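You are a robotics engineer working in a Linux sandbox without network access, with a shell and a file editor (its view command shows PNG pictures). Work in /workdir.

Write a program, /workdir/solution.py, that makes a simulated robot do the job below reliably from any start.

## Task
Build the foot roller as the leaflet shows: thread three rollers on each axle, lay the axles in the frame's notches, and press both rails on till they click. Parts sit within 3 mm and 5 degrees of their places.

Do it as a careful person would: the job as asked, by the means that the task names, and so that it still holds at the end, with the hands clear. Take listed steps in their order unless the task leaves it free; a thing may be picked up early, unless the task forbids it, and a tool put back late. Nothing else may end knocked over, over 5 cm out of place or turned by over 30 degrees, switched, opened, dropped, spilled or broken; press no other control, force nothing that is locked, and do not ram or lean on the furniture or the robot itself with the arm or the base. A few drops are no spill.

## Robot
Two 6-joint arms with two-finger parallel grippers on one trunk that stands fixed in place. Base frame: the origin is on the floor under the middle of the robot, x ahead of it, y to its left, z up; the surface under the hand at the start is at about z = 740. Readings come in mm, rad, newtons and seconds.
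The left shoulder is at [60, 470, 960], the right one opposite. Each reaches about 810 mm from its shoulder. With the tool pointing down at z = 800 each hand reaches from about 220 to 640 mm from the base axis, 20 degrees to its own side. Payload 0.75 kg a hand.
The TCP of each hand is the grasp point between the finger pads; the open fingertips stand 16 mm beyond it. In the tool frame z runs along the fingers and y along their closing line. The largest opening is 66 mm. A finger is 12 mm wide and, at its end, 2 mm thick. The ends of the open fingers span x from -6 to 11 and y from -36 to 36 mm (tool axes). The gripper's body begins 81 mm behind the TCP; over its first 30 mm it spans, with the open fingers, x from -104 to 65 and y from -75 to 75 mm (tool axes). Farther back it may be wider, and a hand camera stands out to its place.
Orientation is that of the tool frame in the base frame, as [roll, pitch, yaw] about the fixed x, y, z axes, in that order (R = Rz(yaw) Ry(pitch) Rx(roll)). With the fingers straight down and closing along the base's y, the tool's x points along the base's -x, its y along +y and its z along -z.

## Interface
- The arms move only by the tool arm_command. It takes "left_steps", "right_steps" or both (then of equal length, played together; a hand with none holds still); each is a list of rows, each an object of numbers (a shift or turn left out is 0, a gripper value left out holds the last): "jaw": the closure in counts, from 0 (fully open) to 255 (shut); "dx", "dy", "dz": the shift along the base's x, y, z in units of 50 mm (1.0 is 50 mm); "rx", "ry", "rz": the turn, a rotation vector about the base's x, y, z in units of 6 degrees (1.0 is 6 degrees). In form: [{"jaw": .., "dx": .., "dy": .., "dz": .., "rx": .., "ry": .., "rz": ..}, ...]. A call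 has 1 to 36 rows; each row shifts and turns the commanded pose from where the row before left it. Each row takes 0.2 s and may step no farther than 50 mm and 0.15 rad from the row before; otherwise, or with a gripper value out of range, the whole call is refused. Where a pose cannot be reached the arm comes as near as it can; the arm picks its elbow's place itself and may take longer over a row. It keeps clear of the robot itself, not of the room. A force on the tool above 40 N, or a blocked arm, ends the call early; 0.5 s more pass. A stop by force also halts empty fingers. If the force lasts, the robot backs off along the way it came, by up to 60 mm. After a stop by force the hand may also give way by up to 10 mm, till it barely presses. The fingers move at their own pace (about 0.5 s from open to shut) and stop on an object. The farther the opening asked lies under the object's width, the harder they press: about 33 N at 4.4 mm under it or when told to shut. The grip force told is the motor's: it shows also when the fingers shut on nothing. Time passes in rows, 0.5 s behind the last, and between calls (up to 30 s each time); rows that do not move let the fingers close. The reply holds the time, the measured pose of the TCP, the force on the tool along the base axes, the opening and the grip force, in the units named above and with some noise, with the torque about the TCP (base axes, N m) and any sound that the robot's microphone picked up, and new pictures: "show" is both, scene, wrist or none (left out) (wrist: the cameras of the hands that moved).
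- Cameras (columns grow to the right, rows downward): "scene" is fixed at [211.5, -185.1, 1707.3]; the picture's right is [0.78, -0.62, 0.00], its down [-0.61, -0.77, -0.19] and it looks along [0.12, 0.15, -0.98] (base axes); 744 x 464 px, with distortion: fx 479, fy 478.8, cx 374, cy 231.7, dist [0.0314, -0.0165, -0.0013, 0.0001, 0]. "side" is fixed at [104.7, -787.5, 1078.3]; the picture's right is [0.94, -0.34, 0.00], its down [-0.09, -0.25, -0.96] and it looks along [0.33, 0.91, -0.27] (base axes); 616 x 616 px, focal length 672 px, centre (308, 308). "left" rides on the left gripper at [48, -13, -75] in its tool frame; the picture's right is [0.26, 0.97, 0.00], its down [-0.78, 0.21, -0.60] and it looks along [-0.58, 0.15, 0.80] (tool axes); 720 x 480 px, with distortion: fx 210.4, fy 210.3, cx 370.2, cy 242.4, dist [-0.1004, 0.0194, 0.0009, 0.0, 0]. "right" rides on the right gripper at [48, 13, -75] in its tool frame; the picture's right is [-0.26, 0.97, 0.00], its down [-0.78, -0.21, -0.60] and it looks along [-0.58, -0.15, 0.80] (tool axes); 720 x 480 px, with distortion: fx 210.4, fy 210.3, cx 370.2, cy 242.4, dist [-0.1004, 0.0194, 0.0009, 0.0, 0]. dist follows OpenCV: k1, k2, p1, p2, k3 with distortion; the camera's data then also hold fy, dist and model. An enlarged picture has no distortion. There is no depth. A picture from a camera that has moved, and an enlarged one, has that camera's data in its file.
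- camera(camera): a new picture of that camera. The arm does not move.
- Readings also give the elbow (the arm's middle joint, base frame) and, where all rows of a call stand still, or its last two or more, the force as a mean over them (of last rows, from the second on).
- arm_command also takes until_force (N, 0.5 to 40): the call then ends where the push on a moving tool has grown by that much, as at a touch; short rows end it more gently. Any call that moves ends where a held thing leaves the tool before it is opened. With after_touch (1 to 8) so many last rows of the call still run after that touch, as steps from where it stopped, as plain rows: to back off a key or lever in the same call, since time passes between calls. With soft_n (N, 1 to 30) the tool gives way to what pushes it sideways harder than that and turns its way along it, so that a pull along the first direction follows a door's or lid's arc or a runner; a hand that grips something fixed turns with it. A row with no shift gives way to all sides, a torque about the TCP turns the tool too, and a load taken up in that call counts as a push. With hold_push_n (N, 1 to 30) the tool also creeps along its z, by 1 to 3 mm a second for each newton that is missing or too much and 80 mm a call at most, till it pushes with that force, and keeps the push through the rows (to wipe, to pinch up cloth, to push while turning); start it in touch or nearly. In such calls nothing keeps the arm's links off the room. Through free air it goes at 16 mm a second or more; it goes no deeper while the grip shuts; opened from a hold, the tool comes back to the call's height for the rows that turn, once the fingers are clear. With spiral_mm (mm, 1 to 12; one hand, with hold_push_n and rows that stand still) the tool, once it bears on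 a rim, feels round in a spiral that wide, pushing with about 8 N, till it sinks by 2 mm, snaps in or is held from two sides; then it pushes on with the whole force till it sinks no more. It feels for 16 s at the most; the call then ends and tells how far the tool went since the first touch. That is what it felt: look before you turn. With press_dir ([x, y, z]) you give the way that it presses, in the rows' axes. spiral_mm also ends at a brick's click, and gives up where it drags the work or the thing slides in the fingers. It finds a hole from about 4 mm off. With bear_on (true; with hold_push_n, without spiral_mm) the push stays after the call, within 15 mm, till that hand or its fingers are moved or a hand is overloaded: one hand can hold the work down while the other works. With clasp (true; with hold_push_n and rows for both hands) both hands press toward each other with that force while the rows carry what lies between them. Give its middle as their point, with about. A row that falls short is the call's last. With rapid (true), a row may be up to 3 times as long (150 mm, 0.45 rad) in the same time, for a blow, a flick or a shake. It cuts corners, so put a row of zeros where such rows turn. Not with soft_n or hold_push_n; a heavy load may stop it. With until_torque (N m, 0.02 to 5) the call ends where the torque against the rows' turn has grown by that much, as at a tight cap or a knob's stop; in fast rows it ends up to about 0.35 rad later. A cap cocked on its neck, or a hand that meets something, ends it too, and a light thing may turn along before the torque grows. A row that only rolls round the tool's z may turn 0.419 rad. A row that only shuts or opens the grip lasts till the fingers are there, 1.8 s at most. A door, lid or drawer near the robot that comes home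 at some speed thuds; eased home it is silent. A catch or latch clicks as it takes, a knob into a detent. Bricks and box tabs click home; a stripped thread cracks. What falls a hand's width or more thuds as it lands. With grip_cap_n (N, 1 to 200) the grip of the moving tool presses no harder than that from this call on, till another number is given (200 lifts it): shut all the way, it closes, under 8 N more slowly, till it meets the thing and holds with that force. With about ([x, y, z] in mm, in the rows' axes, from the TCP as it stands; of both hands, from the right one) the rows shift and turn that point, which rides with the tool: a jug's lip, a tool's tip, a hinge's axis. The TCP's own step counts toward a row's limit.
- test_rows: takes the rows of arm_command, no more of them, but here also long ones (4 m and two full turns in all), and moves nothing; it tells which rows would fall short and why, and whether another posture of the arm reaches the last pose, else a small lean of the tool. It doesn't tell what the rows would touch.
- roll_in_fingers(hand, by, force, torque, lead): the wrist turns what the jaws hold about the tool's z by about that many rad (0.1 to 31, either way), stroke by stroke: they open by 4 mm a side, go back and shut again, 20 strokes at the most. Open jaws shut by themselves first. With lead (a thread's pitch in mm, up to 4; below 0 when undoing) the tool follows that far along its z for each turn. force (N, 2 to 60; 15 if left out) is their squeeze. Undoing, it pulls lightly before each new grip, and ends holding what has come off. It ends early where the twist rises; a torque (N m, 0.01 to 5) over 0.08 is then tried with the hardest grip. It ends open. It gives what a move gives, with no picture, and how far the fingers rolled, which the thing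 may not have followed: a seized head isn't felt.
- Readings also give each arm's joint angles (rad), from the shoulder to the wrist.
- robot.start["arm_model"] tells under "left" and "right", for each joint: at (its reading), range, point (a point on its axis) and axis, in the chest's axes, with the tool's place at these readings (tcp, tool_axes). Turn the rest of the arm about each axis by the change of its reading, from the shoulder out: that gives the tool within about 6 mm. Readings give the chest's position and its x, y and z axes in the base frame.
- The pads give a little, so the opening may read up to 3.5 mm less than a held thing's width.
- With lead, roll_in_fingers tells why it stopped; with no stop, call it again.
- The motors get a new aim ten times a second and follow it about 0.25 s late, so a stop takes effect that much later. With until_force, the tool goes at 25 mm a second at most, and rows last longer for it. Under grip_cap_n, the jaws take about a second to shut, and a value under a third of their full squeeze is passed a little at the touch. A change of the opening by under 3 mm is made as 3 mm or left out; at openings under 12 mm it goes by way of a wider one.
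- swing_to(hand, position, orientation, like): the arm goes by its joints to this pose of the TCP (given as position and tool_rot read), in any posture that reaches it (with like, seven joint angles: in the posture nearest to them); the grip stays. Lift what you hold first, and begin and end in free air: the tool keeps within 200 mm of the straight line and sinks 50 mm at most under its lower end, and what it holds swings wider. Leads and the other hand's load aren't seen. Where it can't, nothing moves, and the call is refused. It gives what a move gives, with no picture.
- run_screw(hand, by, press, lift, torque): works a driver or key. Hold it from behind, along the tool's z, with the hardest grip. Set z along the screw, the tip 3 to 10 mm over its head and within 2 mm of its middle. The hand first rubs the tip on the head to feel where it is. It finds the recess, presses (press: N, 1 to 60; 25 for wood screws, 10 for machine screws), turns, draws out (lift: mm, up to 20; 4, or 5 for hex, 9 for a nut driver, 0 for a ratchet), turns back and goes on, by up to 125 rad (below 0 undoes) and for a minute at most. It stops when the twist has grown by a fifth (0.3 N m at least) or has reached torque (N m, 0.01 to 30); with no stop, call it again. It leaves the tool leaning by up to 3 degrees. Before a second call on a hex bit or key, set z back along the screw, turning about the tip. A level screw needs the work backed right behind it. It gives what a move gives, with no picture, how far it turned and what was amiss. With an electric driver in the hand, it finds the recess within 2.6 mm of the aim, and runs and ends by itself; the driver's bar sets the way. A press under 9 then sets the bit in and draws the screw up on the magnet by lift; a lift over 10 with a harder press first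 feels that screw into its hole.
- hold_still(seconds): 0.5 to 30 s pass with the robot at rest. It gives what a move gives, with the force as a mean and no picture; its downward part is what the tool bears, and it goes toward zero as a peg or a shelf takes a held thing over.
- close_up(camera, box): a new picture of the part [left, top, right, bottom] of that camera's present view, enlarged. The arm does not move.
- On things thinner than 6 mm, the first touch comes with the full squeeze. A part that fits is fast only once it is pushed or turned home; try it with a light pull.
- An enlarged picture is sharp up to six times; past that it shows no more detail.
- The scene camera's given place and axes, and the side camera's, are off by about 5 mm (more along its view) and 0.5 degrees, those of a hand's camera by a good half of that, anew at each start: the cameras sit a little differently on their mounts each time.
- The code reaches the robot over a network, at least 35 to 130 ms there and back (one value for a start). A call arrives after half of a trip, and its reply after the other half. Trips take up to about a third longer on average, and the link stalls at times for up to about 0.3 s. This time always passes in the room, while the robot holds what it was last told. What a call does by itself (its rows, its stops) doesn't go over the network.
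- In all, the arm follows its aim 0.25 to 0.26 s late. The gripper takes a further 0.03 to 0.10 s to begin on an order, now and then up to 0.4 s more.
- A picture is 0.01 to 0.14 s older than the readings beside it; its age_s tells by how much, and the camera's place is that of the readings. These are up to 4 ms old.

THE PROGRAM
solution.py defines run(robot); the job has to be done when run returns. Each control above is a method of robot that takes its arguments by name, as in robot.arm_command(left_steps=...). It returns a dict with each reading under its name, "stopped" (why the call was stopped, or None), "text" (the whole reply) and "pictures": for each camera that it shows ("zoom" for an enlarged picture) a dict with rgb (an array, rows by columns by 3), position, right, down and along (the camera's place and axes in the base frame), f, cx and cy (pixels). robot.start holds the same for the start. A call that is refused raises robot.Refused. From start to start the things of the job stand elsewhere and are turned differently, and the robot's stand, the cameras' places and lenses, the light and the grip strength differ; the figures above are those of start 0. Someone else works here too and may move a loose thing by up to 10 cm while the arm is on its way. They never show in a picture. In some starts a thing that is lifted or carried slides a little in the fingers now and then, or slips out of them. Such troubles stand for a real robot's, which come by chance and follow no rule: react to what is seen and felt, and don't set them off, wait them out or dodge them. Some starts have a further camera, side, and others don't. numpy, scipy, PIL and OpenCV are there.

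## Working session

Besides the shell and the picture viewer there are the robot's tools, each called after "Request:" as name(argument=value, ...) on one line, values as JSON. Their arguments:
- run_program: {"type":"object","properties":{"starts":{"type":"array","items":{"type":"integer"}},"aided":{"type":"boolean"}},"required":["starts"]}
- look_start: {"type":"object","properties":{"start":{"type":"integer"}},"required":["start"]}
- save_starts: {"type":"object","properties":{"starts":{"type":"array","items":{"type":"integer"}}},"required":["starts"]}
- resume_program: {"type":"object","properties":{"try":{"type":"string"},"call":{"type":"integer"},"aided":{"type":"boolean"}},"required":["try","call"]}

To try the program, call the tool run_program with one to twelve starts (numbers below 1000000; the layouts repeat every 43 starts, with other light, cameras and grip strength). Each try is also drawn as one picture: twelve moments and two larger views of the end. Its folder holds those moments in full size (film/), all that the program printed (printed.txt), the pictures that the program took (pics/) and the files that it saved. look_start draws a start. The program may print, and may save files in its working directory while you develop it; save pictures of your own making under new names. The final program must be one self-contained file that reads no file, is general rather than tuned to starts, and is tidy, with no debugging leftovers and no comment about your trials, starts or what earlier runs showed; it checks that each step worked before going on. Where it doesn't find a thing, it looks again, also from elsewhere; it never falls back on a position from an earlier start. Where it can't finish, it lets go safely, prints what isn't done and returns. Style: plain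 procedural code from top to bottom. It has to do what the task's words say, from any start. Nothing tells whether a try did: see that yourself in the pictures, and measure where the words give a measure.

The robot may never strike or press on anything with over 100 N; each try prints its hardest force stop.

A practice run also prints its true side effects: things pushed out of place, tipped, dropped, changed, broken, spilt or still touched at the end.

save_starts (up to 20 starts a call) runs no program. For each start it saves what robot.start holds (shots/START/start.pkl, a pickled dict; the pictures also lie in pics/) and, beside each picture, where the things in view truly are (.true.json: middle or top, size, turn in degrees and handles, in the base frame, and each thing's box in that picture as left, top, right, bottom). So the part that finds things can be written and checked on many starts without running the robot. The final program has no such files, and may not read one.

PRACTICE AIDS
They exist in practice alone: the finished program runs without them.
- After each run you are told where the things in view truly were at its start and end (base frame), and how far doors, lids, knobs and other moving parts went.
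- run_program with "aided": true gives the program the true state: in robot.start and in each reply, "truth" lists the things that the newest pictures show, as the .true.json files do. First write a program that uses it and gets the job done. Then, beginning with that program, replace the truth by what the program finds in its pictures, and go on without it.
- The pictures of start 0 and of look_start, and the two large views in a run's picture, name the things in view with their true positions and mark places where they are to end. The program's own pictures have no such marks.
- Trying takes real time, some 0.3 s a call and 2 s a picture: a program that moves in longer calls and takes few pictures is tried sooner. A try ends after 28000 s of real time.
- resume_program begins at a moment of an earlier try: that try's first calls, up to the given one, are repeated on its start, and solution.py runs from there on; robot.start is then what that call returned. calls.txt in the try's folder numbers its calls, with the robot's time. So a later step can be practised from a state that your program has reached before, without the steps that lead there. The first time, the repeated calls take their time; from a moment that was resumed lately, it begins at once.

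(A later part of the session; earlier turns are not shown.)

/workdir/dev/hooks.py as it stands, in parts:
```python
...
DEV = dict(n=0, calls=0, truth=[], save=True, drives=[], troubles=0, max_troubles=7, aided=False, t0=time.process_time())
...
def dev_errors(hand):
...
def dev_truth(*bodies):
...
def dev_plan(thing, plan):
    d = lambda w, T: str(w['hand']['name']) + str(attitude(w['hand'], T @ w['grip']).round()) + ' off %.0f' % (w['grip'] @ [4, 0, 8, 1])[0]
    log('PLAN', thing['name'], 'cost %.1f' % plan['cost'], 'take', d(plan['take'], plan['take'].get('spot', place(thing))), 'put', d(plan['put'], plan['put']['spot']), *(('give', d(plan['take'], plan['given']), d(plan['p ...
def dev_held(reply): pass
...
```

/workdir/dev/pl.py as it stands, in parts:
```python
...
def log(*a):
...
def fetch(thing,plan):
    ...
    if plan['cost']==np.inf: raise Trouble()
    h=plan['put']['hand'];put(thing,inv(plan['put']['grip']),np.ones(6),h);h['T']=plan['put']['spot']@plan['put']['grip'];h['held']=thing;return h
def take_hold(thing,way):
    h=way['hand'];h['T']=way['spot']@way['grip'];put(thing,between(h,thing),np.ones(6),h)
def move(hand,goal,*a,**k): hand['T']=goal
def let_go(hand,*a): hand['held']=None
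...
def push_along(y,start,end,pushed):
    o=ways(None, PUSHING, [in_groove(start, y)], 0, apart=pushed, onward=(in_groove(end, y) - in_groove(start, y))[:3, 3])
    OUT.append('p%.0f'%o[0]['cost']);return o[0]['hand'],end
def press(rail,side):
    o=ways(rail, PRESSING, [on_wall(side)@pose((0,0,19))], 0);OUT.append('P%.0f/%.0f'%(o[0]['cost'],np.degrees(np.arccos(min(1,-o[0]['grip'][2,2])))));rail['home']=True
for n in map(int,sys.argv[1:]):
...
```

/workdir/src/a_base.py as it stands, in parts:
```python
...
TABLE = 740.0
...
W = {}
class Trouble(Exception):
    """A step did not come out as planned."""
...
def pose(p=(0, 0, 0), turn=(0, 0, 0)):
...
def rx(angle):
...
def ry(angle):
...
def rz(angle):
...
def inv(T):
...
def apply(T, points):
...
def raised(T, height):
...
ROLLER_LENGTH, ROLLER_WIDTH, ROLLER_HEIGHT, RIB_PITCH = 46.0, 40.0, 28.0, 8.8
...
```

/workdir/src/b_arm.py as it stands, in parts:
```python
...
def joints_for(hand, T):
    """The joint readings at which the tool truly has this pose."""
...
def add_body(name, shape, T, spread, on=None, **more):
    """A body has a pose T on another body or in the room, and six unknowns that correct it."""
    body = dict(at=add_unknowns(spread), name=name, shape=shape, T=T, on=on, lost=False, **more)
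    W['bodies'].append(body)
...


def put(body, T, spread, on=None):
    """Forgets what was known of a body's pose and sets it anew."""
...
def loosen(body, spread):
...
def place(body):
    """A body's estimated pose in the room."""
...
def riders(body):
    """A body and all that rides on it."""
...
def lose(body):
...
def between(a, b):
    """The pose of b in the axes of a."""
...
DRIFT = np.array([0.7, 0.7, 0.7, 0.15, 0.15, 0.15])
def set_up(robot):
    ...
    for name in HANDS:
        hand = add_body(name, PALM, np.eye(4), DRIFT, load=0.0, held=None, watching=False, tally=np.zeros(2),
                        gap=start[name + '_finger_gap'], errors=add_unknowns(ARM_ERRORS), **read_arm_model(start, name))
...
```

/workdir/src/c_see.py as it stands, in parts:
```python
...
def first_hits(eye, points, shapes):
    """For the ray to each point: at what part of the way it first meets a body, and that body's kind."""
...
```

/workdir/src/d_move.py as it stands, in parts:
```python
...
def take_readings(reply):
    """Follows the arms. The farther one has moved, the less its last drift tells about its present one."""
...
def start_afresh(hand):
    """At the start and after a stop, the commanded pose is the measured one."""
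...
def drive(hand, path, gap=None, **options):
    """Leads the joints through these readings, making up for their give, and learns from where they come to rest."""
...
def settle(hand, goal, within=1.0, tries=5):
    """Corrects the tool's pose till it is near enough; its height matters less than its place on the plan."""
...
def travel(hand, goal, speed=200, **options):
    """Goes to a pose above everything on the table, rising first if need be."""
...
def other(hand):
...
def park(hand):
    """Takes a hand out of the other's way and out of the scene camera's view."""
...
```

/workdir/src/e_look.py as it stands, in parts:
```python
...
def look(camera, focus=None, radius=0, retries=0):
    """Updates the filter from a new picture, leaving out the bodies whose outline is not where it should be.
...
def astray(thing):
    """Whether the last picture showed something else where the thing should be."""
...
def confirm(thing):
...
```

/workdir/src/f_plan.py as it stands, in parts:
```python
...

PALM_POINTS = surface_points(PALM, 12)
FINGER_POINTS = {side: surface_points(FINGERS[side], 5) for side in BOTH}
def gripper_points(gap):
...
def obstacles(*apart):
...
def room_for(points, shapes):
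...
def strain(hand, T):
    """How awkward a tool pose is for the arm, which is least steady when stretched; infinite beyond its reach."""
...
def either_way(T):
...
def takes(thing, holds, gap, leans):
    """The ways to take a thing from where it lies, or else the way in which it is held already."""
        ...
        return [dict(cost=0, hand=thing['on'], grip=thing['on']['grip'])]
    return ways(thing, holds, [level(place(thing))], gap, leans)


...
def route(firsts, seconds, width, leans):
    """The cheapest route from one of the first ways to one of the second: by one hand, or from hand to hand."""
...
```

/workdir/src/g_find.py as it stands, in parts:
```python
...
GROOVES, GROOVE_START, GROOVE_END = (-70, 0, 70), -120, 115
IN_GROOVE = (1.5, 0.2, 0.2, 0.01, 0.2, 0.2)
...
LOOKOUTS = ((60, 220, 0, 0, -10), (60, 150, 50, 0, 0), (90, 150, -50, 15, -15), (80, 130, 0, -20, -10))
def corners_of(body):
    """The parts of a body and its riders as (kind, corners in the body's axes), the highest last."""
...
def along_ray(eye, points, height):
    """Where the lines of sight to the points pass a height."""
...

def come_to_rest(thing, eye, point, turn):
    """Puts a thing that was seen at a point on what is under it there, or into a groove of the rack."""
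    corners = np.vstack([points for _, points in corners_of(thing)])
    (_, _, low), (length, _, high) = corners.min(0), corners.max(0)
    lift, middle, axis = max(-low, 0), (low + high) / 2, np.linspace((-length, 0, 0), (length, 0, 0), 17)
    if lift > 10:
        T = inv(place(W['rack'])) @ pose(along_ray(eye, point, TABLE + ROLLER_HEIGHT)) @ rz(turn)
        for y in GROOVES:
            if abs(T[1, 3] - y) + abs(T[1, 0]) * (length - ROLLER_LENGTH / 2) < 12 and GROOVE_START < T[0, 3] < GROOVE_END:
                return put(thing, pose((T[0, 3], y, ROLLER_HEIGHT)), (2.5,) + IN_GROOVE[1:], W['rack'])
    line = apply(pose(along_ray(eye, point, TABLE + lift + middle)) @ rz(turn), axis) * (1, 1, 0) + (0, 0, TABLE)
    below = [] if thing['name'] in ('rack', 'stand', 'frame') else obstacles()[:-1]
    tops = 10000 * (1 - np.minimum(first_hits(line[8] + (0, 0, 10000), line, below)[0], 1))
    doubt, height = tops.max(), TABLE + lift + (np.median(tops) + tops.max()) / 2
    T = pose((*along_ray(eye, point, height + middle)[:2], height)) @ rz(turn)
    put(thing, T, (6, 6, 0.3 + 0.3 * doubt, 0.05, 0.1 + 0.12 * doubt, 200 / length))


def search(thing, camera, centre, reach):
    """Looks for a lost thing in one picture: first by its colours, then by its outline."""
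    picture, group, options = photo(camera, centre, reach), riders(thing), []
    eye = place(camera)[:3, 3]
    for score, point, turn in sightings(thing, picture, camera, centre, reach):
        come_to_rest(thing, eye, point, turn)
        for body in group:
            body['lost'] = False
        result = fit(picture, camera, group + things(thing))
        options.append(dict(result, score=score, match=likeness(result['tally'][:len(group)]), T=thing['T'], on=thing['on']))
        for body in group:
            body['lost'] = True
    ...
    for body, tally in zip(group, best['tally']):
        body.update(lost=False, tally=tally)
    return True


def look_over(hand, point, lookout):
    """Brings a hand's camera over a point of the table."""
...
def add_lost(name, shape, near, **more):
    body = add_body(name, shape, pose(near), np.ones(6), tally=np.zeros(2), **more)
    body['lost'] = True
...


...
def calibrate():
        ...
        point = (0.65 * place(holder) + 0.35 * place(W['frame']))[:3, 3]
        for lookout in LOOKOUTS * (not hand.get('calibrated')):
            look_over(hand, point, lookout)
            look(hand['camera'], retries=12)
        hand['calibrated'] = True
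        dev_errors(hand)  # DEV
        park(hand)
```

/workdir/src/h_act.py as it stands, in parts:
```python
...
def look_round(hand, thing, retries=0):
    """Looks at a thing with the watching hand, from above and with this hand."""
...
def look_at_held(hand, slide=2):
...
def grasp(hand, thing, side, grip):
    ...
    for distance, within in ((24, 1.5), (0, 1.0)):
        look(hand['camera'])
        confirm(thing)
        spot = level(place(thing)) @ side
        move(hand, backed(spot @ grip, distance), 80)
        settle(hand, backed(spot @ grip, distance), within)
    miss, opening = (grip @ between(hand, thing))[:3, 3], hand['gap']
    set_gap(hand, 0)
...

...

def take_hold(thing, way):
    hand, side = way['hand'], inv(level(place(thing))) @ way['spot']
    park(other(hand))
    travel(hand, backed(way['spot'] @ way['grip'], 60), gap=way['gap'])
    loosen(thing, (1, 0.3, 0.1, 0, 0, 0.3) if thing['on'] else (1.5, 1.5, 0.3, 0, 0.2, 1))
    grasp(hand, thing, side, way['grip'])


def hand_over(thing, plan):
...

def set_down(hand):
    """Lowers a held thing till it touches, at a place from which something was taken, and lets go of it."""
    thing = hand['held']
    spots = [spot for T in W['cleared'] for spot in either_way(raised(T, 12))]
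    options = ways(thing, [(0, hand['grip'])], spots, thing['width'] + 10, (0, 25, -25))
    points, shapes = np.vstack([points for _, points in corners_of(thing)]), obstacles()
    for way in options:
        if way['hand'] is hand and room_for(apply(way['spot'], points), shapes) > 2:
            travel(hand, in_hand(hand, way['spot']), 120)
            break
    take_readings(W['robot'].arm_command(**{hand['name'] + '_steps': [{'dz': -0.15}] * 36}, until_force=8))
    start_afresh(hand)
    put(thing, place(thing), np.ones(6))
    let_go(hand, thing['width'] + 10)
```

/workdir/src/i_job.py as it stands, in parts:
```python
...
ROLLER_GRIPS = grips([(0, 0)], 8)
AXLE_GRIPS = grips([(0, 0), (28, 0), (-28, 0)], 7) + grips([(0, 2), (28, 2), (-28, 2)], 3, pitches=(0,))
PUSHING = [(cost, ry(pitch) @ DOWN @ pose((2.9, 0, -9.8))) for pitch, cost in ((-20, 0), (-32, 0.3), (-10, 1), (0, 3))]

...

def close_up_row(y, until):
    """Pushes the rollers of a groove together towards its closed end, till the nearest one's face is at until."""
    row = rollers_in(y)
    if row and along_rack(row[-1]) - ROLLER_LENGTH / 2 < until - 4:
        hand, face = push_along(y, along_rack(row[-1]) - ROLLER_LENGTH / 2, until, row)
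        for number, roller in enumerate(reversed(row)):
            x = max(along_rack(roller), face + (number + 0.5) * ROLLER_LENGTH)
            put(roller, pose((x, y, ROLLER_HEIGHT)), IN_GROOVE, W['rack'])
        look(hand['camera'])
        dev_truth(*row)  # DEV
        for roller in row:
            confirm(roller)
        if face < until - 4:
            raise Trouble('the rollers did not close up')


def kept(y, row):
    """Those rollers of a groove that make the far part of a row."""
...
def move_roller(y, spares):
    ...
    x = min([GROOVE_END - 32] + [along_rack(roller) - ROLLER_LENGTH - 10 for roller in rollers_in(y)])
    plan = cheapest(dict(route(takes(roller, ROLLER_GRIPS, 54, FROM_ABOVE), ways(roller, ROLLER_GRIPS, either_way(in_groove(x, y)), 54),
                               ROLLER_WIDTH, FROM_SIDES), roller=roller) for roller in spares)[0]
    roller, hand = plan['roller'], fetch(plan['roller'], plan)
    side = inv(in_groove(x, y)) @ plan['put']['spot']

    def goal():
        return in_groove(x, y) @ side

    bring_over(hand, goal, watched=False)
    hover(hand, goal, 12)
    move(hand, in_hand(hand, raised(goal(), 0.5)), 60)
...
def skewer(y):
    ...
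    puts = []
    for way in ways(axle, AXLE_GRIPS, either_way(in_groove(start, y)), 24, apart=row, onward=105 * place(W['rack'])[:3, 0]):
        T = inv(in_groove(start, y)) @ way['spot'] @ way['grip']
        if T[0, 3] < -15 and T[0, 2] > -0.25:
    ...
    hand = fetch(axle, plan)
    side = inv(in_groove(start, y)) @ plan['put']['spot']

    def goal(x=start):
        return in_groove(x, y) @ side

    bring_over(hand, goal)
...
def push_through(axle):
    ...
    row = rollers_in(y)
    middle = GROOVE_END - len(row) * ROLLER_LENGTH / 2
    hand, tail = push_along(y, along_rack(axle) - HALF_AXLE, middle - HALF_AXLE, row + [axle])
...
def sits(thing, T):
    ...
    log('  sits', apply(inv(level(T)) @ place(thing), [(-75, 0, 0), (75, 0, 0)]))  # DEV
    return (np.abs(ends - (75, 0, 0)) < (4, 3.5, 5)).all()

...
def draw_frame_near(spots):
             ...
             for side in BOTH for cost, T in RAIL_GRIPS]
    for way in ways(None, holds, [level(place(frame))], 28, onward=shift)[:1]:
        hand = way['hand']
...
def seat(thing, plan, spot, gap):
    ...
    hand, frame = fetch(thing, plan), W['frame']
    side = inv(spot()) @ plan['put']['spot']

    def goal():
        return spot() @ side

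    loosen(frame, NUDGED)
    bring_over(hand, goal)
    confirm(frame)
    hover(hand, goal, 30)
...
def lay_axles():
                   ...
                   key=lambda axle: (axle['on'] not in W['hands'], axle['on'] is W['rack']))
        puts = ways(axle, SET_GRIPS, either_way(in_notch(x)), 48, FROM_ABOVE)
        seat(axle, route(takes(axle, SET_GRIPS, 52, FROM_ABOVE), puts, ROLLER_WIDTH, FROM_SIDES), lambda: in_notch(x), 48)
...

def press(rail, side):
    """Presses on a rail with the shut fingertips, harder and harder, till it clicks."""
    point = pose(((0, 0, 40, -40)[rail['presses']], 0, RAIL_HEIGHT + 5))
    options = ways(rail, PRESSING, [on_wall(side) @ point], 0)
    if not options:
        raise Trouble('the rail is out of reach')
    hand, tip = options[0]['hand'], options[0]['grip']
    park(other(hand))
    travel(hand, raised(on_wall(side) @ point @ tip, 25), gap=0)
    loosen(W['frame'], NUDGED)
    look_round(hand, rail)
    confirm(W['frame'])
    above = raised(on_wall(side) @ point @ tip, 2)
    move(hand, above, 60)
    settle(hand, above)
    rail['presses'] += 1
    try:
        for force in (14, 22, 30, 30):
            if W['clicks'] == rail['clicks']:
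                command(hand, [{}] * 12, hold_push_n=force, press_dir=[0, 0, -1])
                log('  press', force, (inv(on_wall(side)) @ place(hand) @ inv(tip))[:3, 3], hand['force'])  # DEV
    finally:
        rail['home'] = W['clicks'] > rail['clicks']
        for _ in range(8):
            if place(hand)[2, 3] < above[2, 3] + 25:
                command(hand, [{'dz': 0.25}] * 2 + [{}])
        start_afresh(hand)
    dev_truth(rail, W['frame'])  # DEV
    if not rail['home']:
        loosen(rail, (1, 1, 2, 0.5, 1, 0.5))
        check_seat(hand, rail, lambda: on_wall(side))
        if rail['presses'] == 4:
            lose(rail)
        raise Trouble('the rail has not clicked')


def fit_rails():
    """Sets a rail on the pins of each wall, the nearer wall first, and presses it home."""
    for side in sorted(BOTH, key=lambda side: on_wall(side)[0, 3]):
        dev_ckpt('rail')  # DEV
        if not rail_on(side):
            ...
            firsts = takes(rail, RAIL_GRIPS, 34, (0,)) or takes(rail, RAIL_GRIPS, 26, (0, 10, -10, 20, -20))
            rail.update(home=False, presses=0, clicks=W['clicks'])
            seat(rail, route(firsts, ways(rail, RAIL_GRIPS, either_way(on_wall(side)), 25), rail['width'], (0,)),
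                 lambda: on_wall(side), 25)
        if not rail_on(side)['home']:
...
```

View /tmp/m.png

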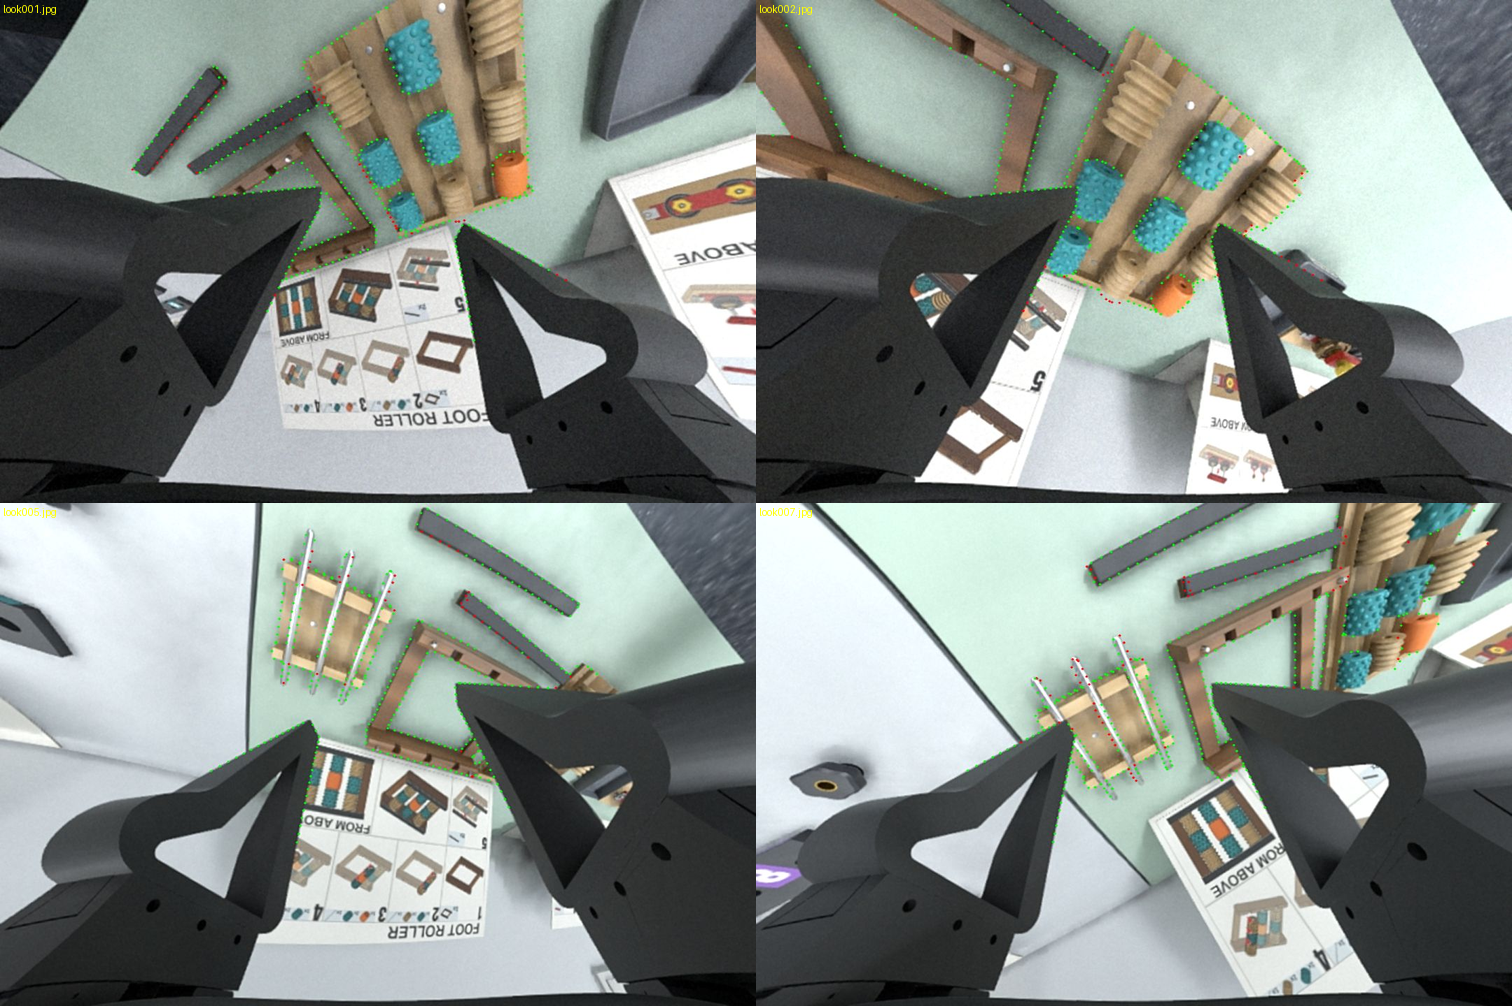

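```bash
cd /workdir && cat > dev/ed.py <<'E'
def sub(p,a,b,n=1):
    p='/workdir/src/'+p;s=open(p).read();assert s.count(a)>=1 and (n==0 or s.count(a)==n),(p,s.count(a),a);open(p,'w').write(s.replace(a,b))
def redo(p,name,text):
    import re
    p='/workdir/src/'+p;s=open(p).read();m=re.search(r'^def %s\(.*?(?=\n\n\n|\n\Z)'%name,s,re.S|re.M);assert m,name
    t=text.strip('\n');open(p,'w').write(s[:m.start()]+t+s[m.end()+(0 if t else 3):])
E
python3 - <<'E'
exec(open('/workdir/dev/ed.py').read())
redo('f_plan.py','either_way','')
redo('f_plan.py','ways','''
def ways(thing, holds, spot, gap, leans=(0,), flips=(0,), apart=(), onward=(0, 0, 0)):
    """The workable ways for either hand to hold a thing that is at a spot, cheapest first. The thing may be flipped end
    for end, and be held from the side at one of the leans. The hand must be able to go onward by the given shift."""
    found, points, shapes = [], gripper_points(gap), obstacles(thing, *apart)
    free = [hand for hand in W['hands'] if hand['held'] in (None, thing)]
    for hand, (extra, grip), flip in itertools.product(free, holds, flips):
        options = []
        for lean in leans:
            side = rz(flip) @ rx(lean)
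            T = spot @ side @ grip
            cost = strain(hand, T)
            if cost < np.inf:
                cost += extra + abs(lean) / 100 + 0.1 * strain(hand, raised(T, 80)) + 0.2 * strain(hand, pose(onward) @ T)
                room = room_for(apply(T, points), shapes)
                if cost < np.inf and room > 0.5:
                    options.append(dict(cost=cost + 3 / room, hand=hand, grip=grip, side=side, tool=T, gap=gap))
        found += cheapest(options)[:1]
    return cheapest(found)
''')
sub('f_plan.py',"ways(thing, holds, [level(place(thing))], gap, leans)","ways(thing, holds, level(place(thing)), gap, leans)")
sub('f_plan.py',"PALM_POINTS = ","EITHER_WAY = (0, 180)\nPALM_POINTS = ")
redo('g_find.py','come_to_rest','''
def come_to_rest(thing, eye, point, turn):
    """Puts a thing that was seen at a point into the groove there, or else on the highest things under its two halves."""
    parts = [points for _, points in corners_of(thing)]
    (_, _, low), (length, _, high) = np.vstack(parts).min(0), np.vstack(parts).max(0)
    if low < -10:
        T = inv(place(W['rack'])) @ pose(along_ray(eye, point, TABLE + ROLLER_HEIGHT)) @ rz(turn)
        for y in GROOVES:
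            if abs(T[1, 3] - y) + abs(T[1, 0]) * (length - ROLLER_LENGTH / 2) < 12 and GROOVE_START < T[0, 3] < GROOVE_END:
                return put(thing, pose((T[0, 3], y, ROLLER_HEIGHT)), (2.5,) + IN_GROOVE[1:], W['rack'])
    xs = np.linspace(0.1, 1, 16) * (length - (5 if thing.get('row') else 15))
    belly = np.array([min([0] + [points[:, 2].min() for points in parts if x < points[:, 0].max()]) for x in xs])
    below = [] if thing['name'] in ('rack', 'stand', 'frame') else obstacles()[:-1]
    height = -min(low, 0)
    for _ in range(3):
        T = pose((*along_ray(eye, point, TABLE + height + (low + high) / 2)[:2], TABLE)) @ rz(turn)
        hits = first_hits(T[:3, 3] + (0, 0, 10000), apply(T, np.outer(np.r_[xs, -xs], (1, 0, 0))), below)[0]
        ahead, behind = 10000 * (1 - np.minimum(hits, 1)).reshape(2, -1) - belly
        slopes = (ahead - behind[:, None]) / (xs + xs[:, None])
        heights = ahead - slopes * xs
        height, slope = heights.max(), slopes.flat[heights.argmax()]
    doubt = 0.3 + 0.07 * (height + min(low, 0))
    put(thing, raised(T, height) @ ry(-np.degrees(np.arctan(slope))), (6, 6, doubt, 0.05, 0.4 * doubt, 200 / length))


def doubt_place(thing):
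    """One picture can mislead, most of all about where the ends of a long thing are."""
    loosen(thing, (2, 0.3, 0.1, 0, 0, 0.3) if thing['on'] else (3, 1, 0.3, 0, 0.1, 0.6))
''')
sub('g_find.py',"""        body.update(lost=False, tally=tally)
    return True""","""        body.update(lost=False, tally=tally)
    doubt_place(thing)
    return True""")
sub('g_find.py',"""        for lookout in LOOKOUTS * (not hand.get('calibrated')):
            look_over(hand, point, lookout)
            look(hand['camera'], retries=12)
        hand['calibrated'] = True
        dev_errors(hand)  # DEV
        park(hand)
""","""        if not hand['calibrated']:
            for lookout in LOOKOUTS:
                look_over(hand, point, lookout)
                look(hand['camera'], retries=8)
            hand['calibrated'] = True
            dev_errors(hand)  # DEV
            park(hand)
""")
sub('b_arm.py',"watching=False, tally=np.zeros(2),","watching=False, calibrated=False,")
sub('b_arm.py',"on=on, lost=False, **more)","on=on, lost=False, tally=np.zeros(2), **more)")
sub('g_find.py',"np.ones(6), tally=np.zeros(2), **more)","np.ones(6), **more)")
sub('h_act.py',"""        look(hand['camera'])
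        confirm(thing)
        spot =""","""        look(hand['camera'])
        if astray(thing) and thing['on'] in W['hands']:
            loosen(thing, (6, 0, 6, 0, 6, 0))
            look(hand['camera'], retries=12)
        confirm(thing)
        spot =""")
redo('h_act.py','take_hold','''
def take_hold(thing, way):
    hand = way['hand']
    park(other(hand))
    travel(hand, backed(way['tool'], 60), gap=way['gap'])
    doubt_place(thing)
    grasp(hand, thing, way['side'], way['grip'])
''')
redo('h_act.py','set_down','''
def set_down(hand):
    """Lowers a held thing till it touches, at a place from which something was taken, and lets go of it."""
    thing = hand['held']
    points, shapes = np.vstack([points for _, points in corners_of(thing)]), obstacles()
    spots = [raised(T, 12) for T in W['cleared'] if room_for(apply(raised(T, 12), points), shapes) > 2]
    options = [way for spot in spots for way in ways(thing, [(0, hand['grip'])], spot, thing['width'] + 10, (0, 25, -25), EITHER_WAY)]
    for way in cheapest(way for way in options if way['hand'] is hand)[:1]:
        travel(hand, way['tool'], 120)
    take_readings(W['robot'].arm_command(**{hand['name'] + '_steps': [{'dz': -0.15}] * 36}, until_force=8))
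    start_afresh(hand)
    put(thing, place(thing), np.ones(6))
    let_go(hand, thing['width'] + 10)
''')
J='i_job.py'
sub(J,"((-20, 0), (-32, 0.3), (-10, 1), (0, 3))","((-20, 0), (-32, 0.3), (-44, 1))")
sub(J,"ways(None, PUSHING, [in_groove(start, y)], 0,","ways(None, PUSHING, in_groove(start, y), 0,")
redo(J,'close_up_row','''
def close_up_row(y, until):
    """Pushes the rollers of a groove together towards its closed end, till the nearest one's face is at until."""
    row = rollers_in(y)
    if row and along_rack(row[-1]) - ROLLER_LENGTH / 2 < until - 4:
        hand, reached = push_along(y, along_rack(row[-1]) - ROLLER_LENGTH / 2, until + 1, row)
        face = until if reached > until - 7 else reached
        for number, roller in enumerate(row):
            nearest, farthest = face + (len(row) - number - 0.5) * ROLLER_LENGTH, GROOVE_END - (number + 0.5) * ROLLER_LENGTH
            put(roller, pose((min(max(along_rack(roller), nearest), farthest), y, ROLLER_HEIGHT)), IN_GROOVE, W['rack'])
        look(hand['camera'])
        dev_truth(*row)  # DEV
        for roller in row:
            confirm(roller)
        if face < until:
            raise Trouble('the rollers did not close up')
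''')
sub(J,"""    plan = cheapest(dict(route(takes(roller, ROLLER_GRIPS, 54, FROM_ABOVE), ways(roller, ROLLER_GRIPS, either_way(in_groove(x, y)), 54),
                               ROLLER_WIDTH, FROM_SIDES), roller=roller) for roller in spares)[0]
    roller, hand = plan['roller'], fetch(plan['roller'], plan)
    side = inv(in_groove(x, y)) @ plan['put']['spot']

    def goal():
        return in_groove(x, y) @ side
""","""    plans = []
    for roller in spares:
        puts = ways(roller, ROLLER_GRIPS, in_groove(x, y), 54, flips=EITHER_WAY)
        plans.append(dict(route(takes(roller, ROLLER_GRIPS, 54, FROM_ABOVE), puts, ROLLER_WIDTH, FROM_SIDES), roller=roller))
    plan = cheapest(plans)[0]
    roller = plan['roller']
    hand = fetch(roller, plan)

    def goal():
        return in_groove(x, y) @ plan['put']['side']
""")
sub(J,"""    for way in ways(axle, AXLE_GRIPS, either_way(in_groove(start, y)), 24, apart=row, onward=105 * place(W['rack'])[:3, 0]):
        T = inv(in_groove(start, y)) @ way['spot'] @ way['grip']""","""    for way in ways(axle, AXLE_GRIPS, in_groove(start, y), 24, flips=EITHER_WAY, apart=row, onward=105 * place(W['rack'])[:3, 0]):
        T = way['side'] @ way['grip']""")
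sub(J,"""    side = inv(in_groove(start, y)) @ plan['put']['spot']

    def goal(x=start):
        return in_groove(x, y) @ side""","""
    def goal(x=start):
        return in_groove(x, y) @ plan['put']['side']""")
sub(J,"middle = GROOVE_END - len(row) * ROLLER_LENGTH / 2","middle = np.mean([along_rack(roller) for roller in row])")
sub(J,"ways(None, holds, [level(place(frame))], 28,","ways(None, holds, level(place(frame)), 28,")
sub(J,"""    side = inv(spot()) @ plan['put']['spot']

    def goal():
        return spot() @ side
""","""
    def goal():
        middle = np.mean([between(thing, rider)[0, 3] for rider in riders(thing)])
        return spot() @ plan['put']['side'] @ pose((-middle, 0, 0))
""")
sub(J,"""        loosen(frame, NUDGED)
        look_at_held(hand)""","""        loosen(frame, NUDGED)
        loosen(hand, 2 * DRIFT)
        look_at_held(hand)""")
sub(J,"< (4, 3.5, 5)).all()","< (3, 3, 5)).all()")
sub(J,"ways(axle, SET_GRIPS, either_way(in_notch(x)), 48, FROM_ABOVE)","ways(axle, SET_GRIPS, in_notch(x), 48, FROM_ABOVE, EITHER_WAY)")
sub(J,"""            rail.update(home=False, presses=0, clicks=W['clicks'])
            seat(rail, route(firsts, ways(rail, RAIL_GRIPS, either_way(on_wall(side)), 25), rail['width'], (0,)),
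                 lambda: on_wall(side), 25)""","""            puts = ways(rail, RAIL_GRIPS, on_wall(side), 25, flips=EITHER_WAY)
            rail.update(home=False, presses=0, clicks=W['clicks'])
            seat(rail, route(firsts, puts, rail['width'], (0,)), lambda: on_wall(side), 25)""")
redo(J,'press','''
def press(rail, side):
    """Presses on a rail with the shut fingertips, harder and harder, till it clicks."""
    point = pose(((0, 0, 40, -40)[rail['presses']], 0, RAIL_HEIGHT + 2))
    options = ways(rail, PRESSING, on_wall(side) @ raised(point, 5), 0)
    if not options:
        raise Trouble('the rail is out of reach')
    hand, tip = options[0]['hand'], point @ options[0]['grip']
    park(other(hand))
    travel(hand, raised(on_wall(side) @ tip, 30), gap=0)
    loosen(W['frame'], NUDGED)
    look_round(hand, rail)
    confirm(W['frame'])
    touch = on_wall(side) @ tip
    move(hand, raised(touch, 5), 60)
    settle(hand, raised(touch, 5))
    lead = hand['lead']
    rail['presses'] += 1
    try:
        for force in range(0, 60, 4):
            if W['clicks'] == rail['clicks']:
                hand['load'] = -force / 9.8  # the rail bears the hand up, and the joints are sent on by what they give to that
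                drive(hand, [joints_for(hand, raised(touch, -3))])
                hand['lead'] = lead
                log('  press', force, (inv(on_wall(side)) @ place(hand) @ inv(tip))[:3, 3], hand['force'])  # DEV
        hand['load'] = 0.0
    except Trouble:
        hand['load'] = 0.0
        start_afresh(hand)
    rail['home'] = W['clicks'] > rail['clicks']
    move(hand, raised(touch, 35), 60)
    loosen(rail, (0.5, 0.5, 2, 0.5, 0.5, 0.3))
    loosen(W['frame'], 3 * np.array(NUDGED))
    if not rail['home']:
        check_seat(hand, rail, lambda: on_wall(side))
        if rail['presses'] == 4:
            lose(rail)
        raise Trouble('the rail has not clicked')
    look_round(hand, rail)
    dev_truth(rail, W['frame'])  # DEV
''')
E
sed -i "s/d(plan\['take'\], plan\['take'\].get('spot', place(thing)))/d(plan['take'], level(place(thing)) @ plan['take'].get('side', np.eye(4)))/; s/d(plan\['put'\], plan\['put'\]\['spot'\])/d(plan['put'], plan['put']['tool'] @ inv(plan['put']['grip']))/" dev/hooks.py
sed -i "s/h\['T'\]=plan\['put'\]\['spot'\]@plan\['put'\]\['grip'\]/h['T']=plan['put']['tool']/; s/h\['T'\]=way\['spot'\]@way\['grip'\]/h['T']=way['tool']/; s/\[in_groove(start, y)\]/in_groove(start, y)/; s/\[on_wall(side)@pose((0,0,19))\]/on_wall(side)@pose((0,0,21))/" dev/pl.py
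export OMP_NUM_THREADS=1; python3 dev/pl.py 3 19 0 & python3 dev/pl.py 9 37 10; wait; python3 dev/sv.py 28:runs/025_start28/pics/004_scene.png 5:runs/028_start5/pics/$(ls runs/028_start5/pics | grep scene.png | sed -n 2p) 19:runs/028_start19/pics/$(ls runs/028_start19/pics | grep scene.png | sed -n 2p); python3 build.py dev/none.py
```

```text
28 rack:0(67/77) fram:3(74/96) stan:4(77/90) rail:3(80/93) rail:3(76/88) knob:1(95/64) knob:1(95/43) smoo:1(93/80) knob:1(91/73) knob:1(94/42) ribb:6(77/50) ribb:4(68/50) ribb:2(67/43) ribb:12(59/67) axle:1(68/60) axle:2(68/69) axle:0(65/61)
13.6s
5 rack:0(70/96) fram:1(76/98) stan:1(75/83) rail:1(77/94) rail:7(80/84) knob:0(95/91) knob:0(95/91) smoo:0(95/74) knob:0(95/84) knob:0(94/89) ribb:6(69/83) ribb:4(90/50) ribb:1(83/82) ribb:14(71/75) axle:1(66/68) axle:6(65/60) axle:0(64/58)
10.5s
19 rack:0(71/94) fram:1(64/96) stan:2(74/90) rail:1(76/92) rail:1(73/94) knob:1(94/93) knob:0(93/87) smoo:0(94/80) knob:0(93/89) knob:0(92/80) ribb:3(89/50) ribb:3(87/50) ribb:3(85/50) ribb:10(68/50) axle:4(68/63) axle:5(66/57) axle:3(65/60)
10.8s
1678 linesTraceback (most recent call last):
  File "/workdir/dev/pl.py", line 34, in <module>
    try: thread_axles();OUT.append('|');lay_axles();OUT.append('|');fit_rails()
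         ~~~~~~~~~~~~^^
  File "/workdir/src/i_job.py", line 189, in thread_axles
    move_roller(y, [roller for roller in spares if roller['name'] == wanted[y]])
    ~~~~~~~~~~~^^^^^^^^^^^^^^^^^^^^^^^^^^^^^^^^^^^^^^^^^^^^^^^^^^^^^^^^^^^^^^^^^
  File "/workdir/src/i_job.py", line 92, in move_roller
    close_up_row(y, GROOVE_START + ROLLER_LENGTH + 11)
    ~~~~~~~~~~~~^^^^^^^^^^^^^^^^^^^^^^^^^^^^^^^^^^^^^^
  File "/workdir/src/i_job.py", line 57, in close_up_row
    hand, reached = push_along(y, along_rack(row[-1]) - ROLLER_LENGTH / 2, until + 1, row)
                    ~~~~~~~~~~^^^^^^^^^^^^^^^^^^^^^^^^^^^^^^^^^^^^^^^^^^^^^^^^^^^^^^^^^^^^
  File "/workdir/dev/pl.py", line 29, in push_along
    OUT.append('p%.0f'%o[0]['cost']);return o[0]['hand'],end
                       ~^^^
IndexError: list index out of range
Traceback (most recent call last):
  File "/workdir/dev/pl.py", line 34, in <module>
    try: thread_axles();OUT.append('|');lay_axles();OUT.append('|');fit_rails()
         ~~~~~~~~~~~~^^
  File "/workdir/src/i_job.py", line 183, in thread_axles
    skewer(min(rows))
    ~~~~~~^^^^^^^^^^^
  File "/workdir/src/i_job.py", line 119, in skewer
    close_up_row(y, face)
    ~~~~~~~~~~~~^^^^^^^^^
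  File "/workdir/src/i_job.py", line 57, in close_up_row
    hand, reached = push_along(y, along_rack(row[-1]) - ROLLER_LENGTH / 2, until + 1, row)
                    ~~~~~~~~~~^^^^^^^^^^^^^^^^^^^^^^^^^^^^^^^^^^^^^^^^^^^^^^^^^^^^^^^^^^^^
  File "/workdir/dev/pl.py", line 29, in push_along
    OUT.append('p%.0f'%o[0]['cost']);return o[0]['hand'],end
                       ~^^^
IndexError: list index out of range
```

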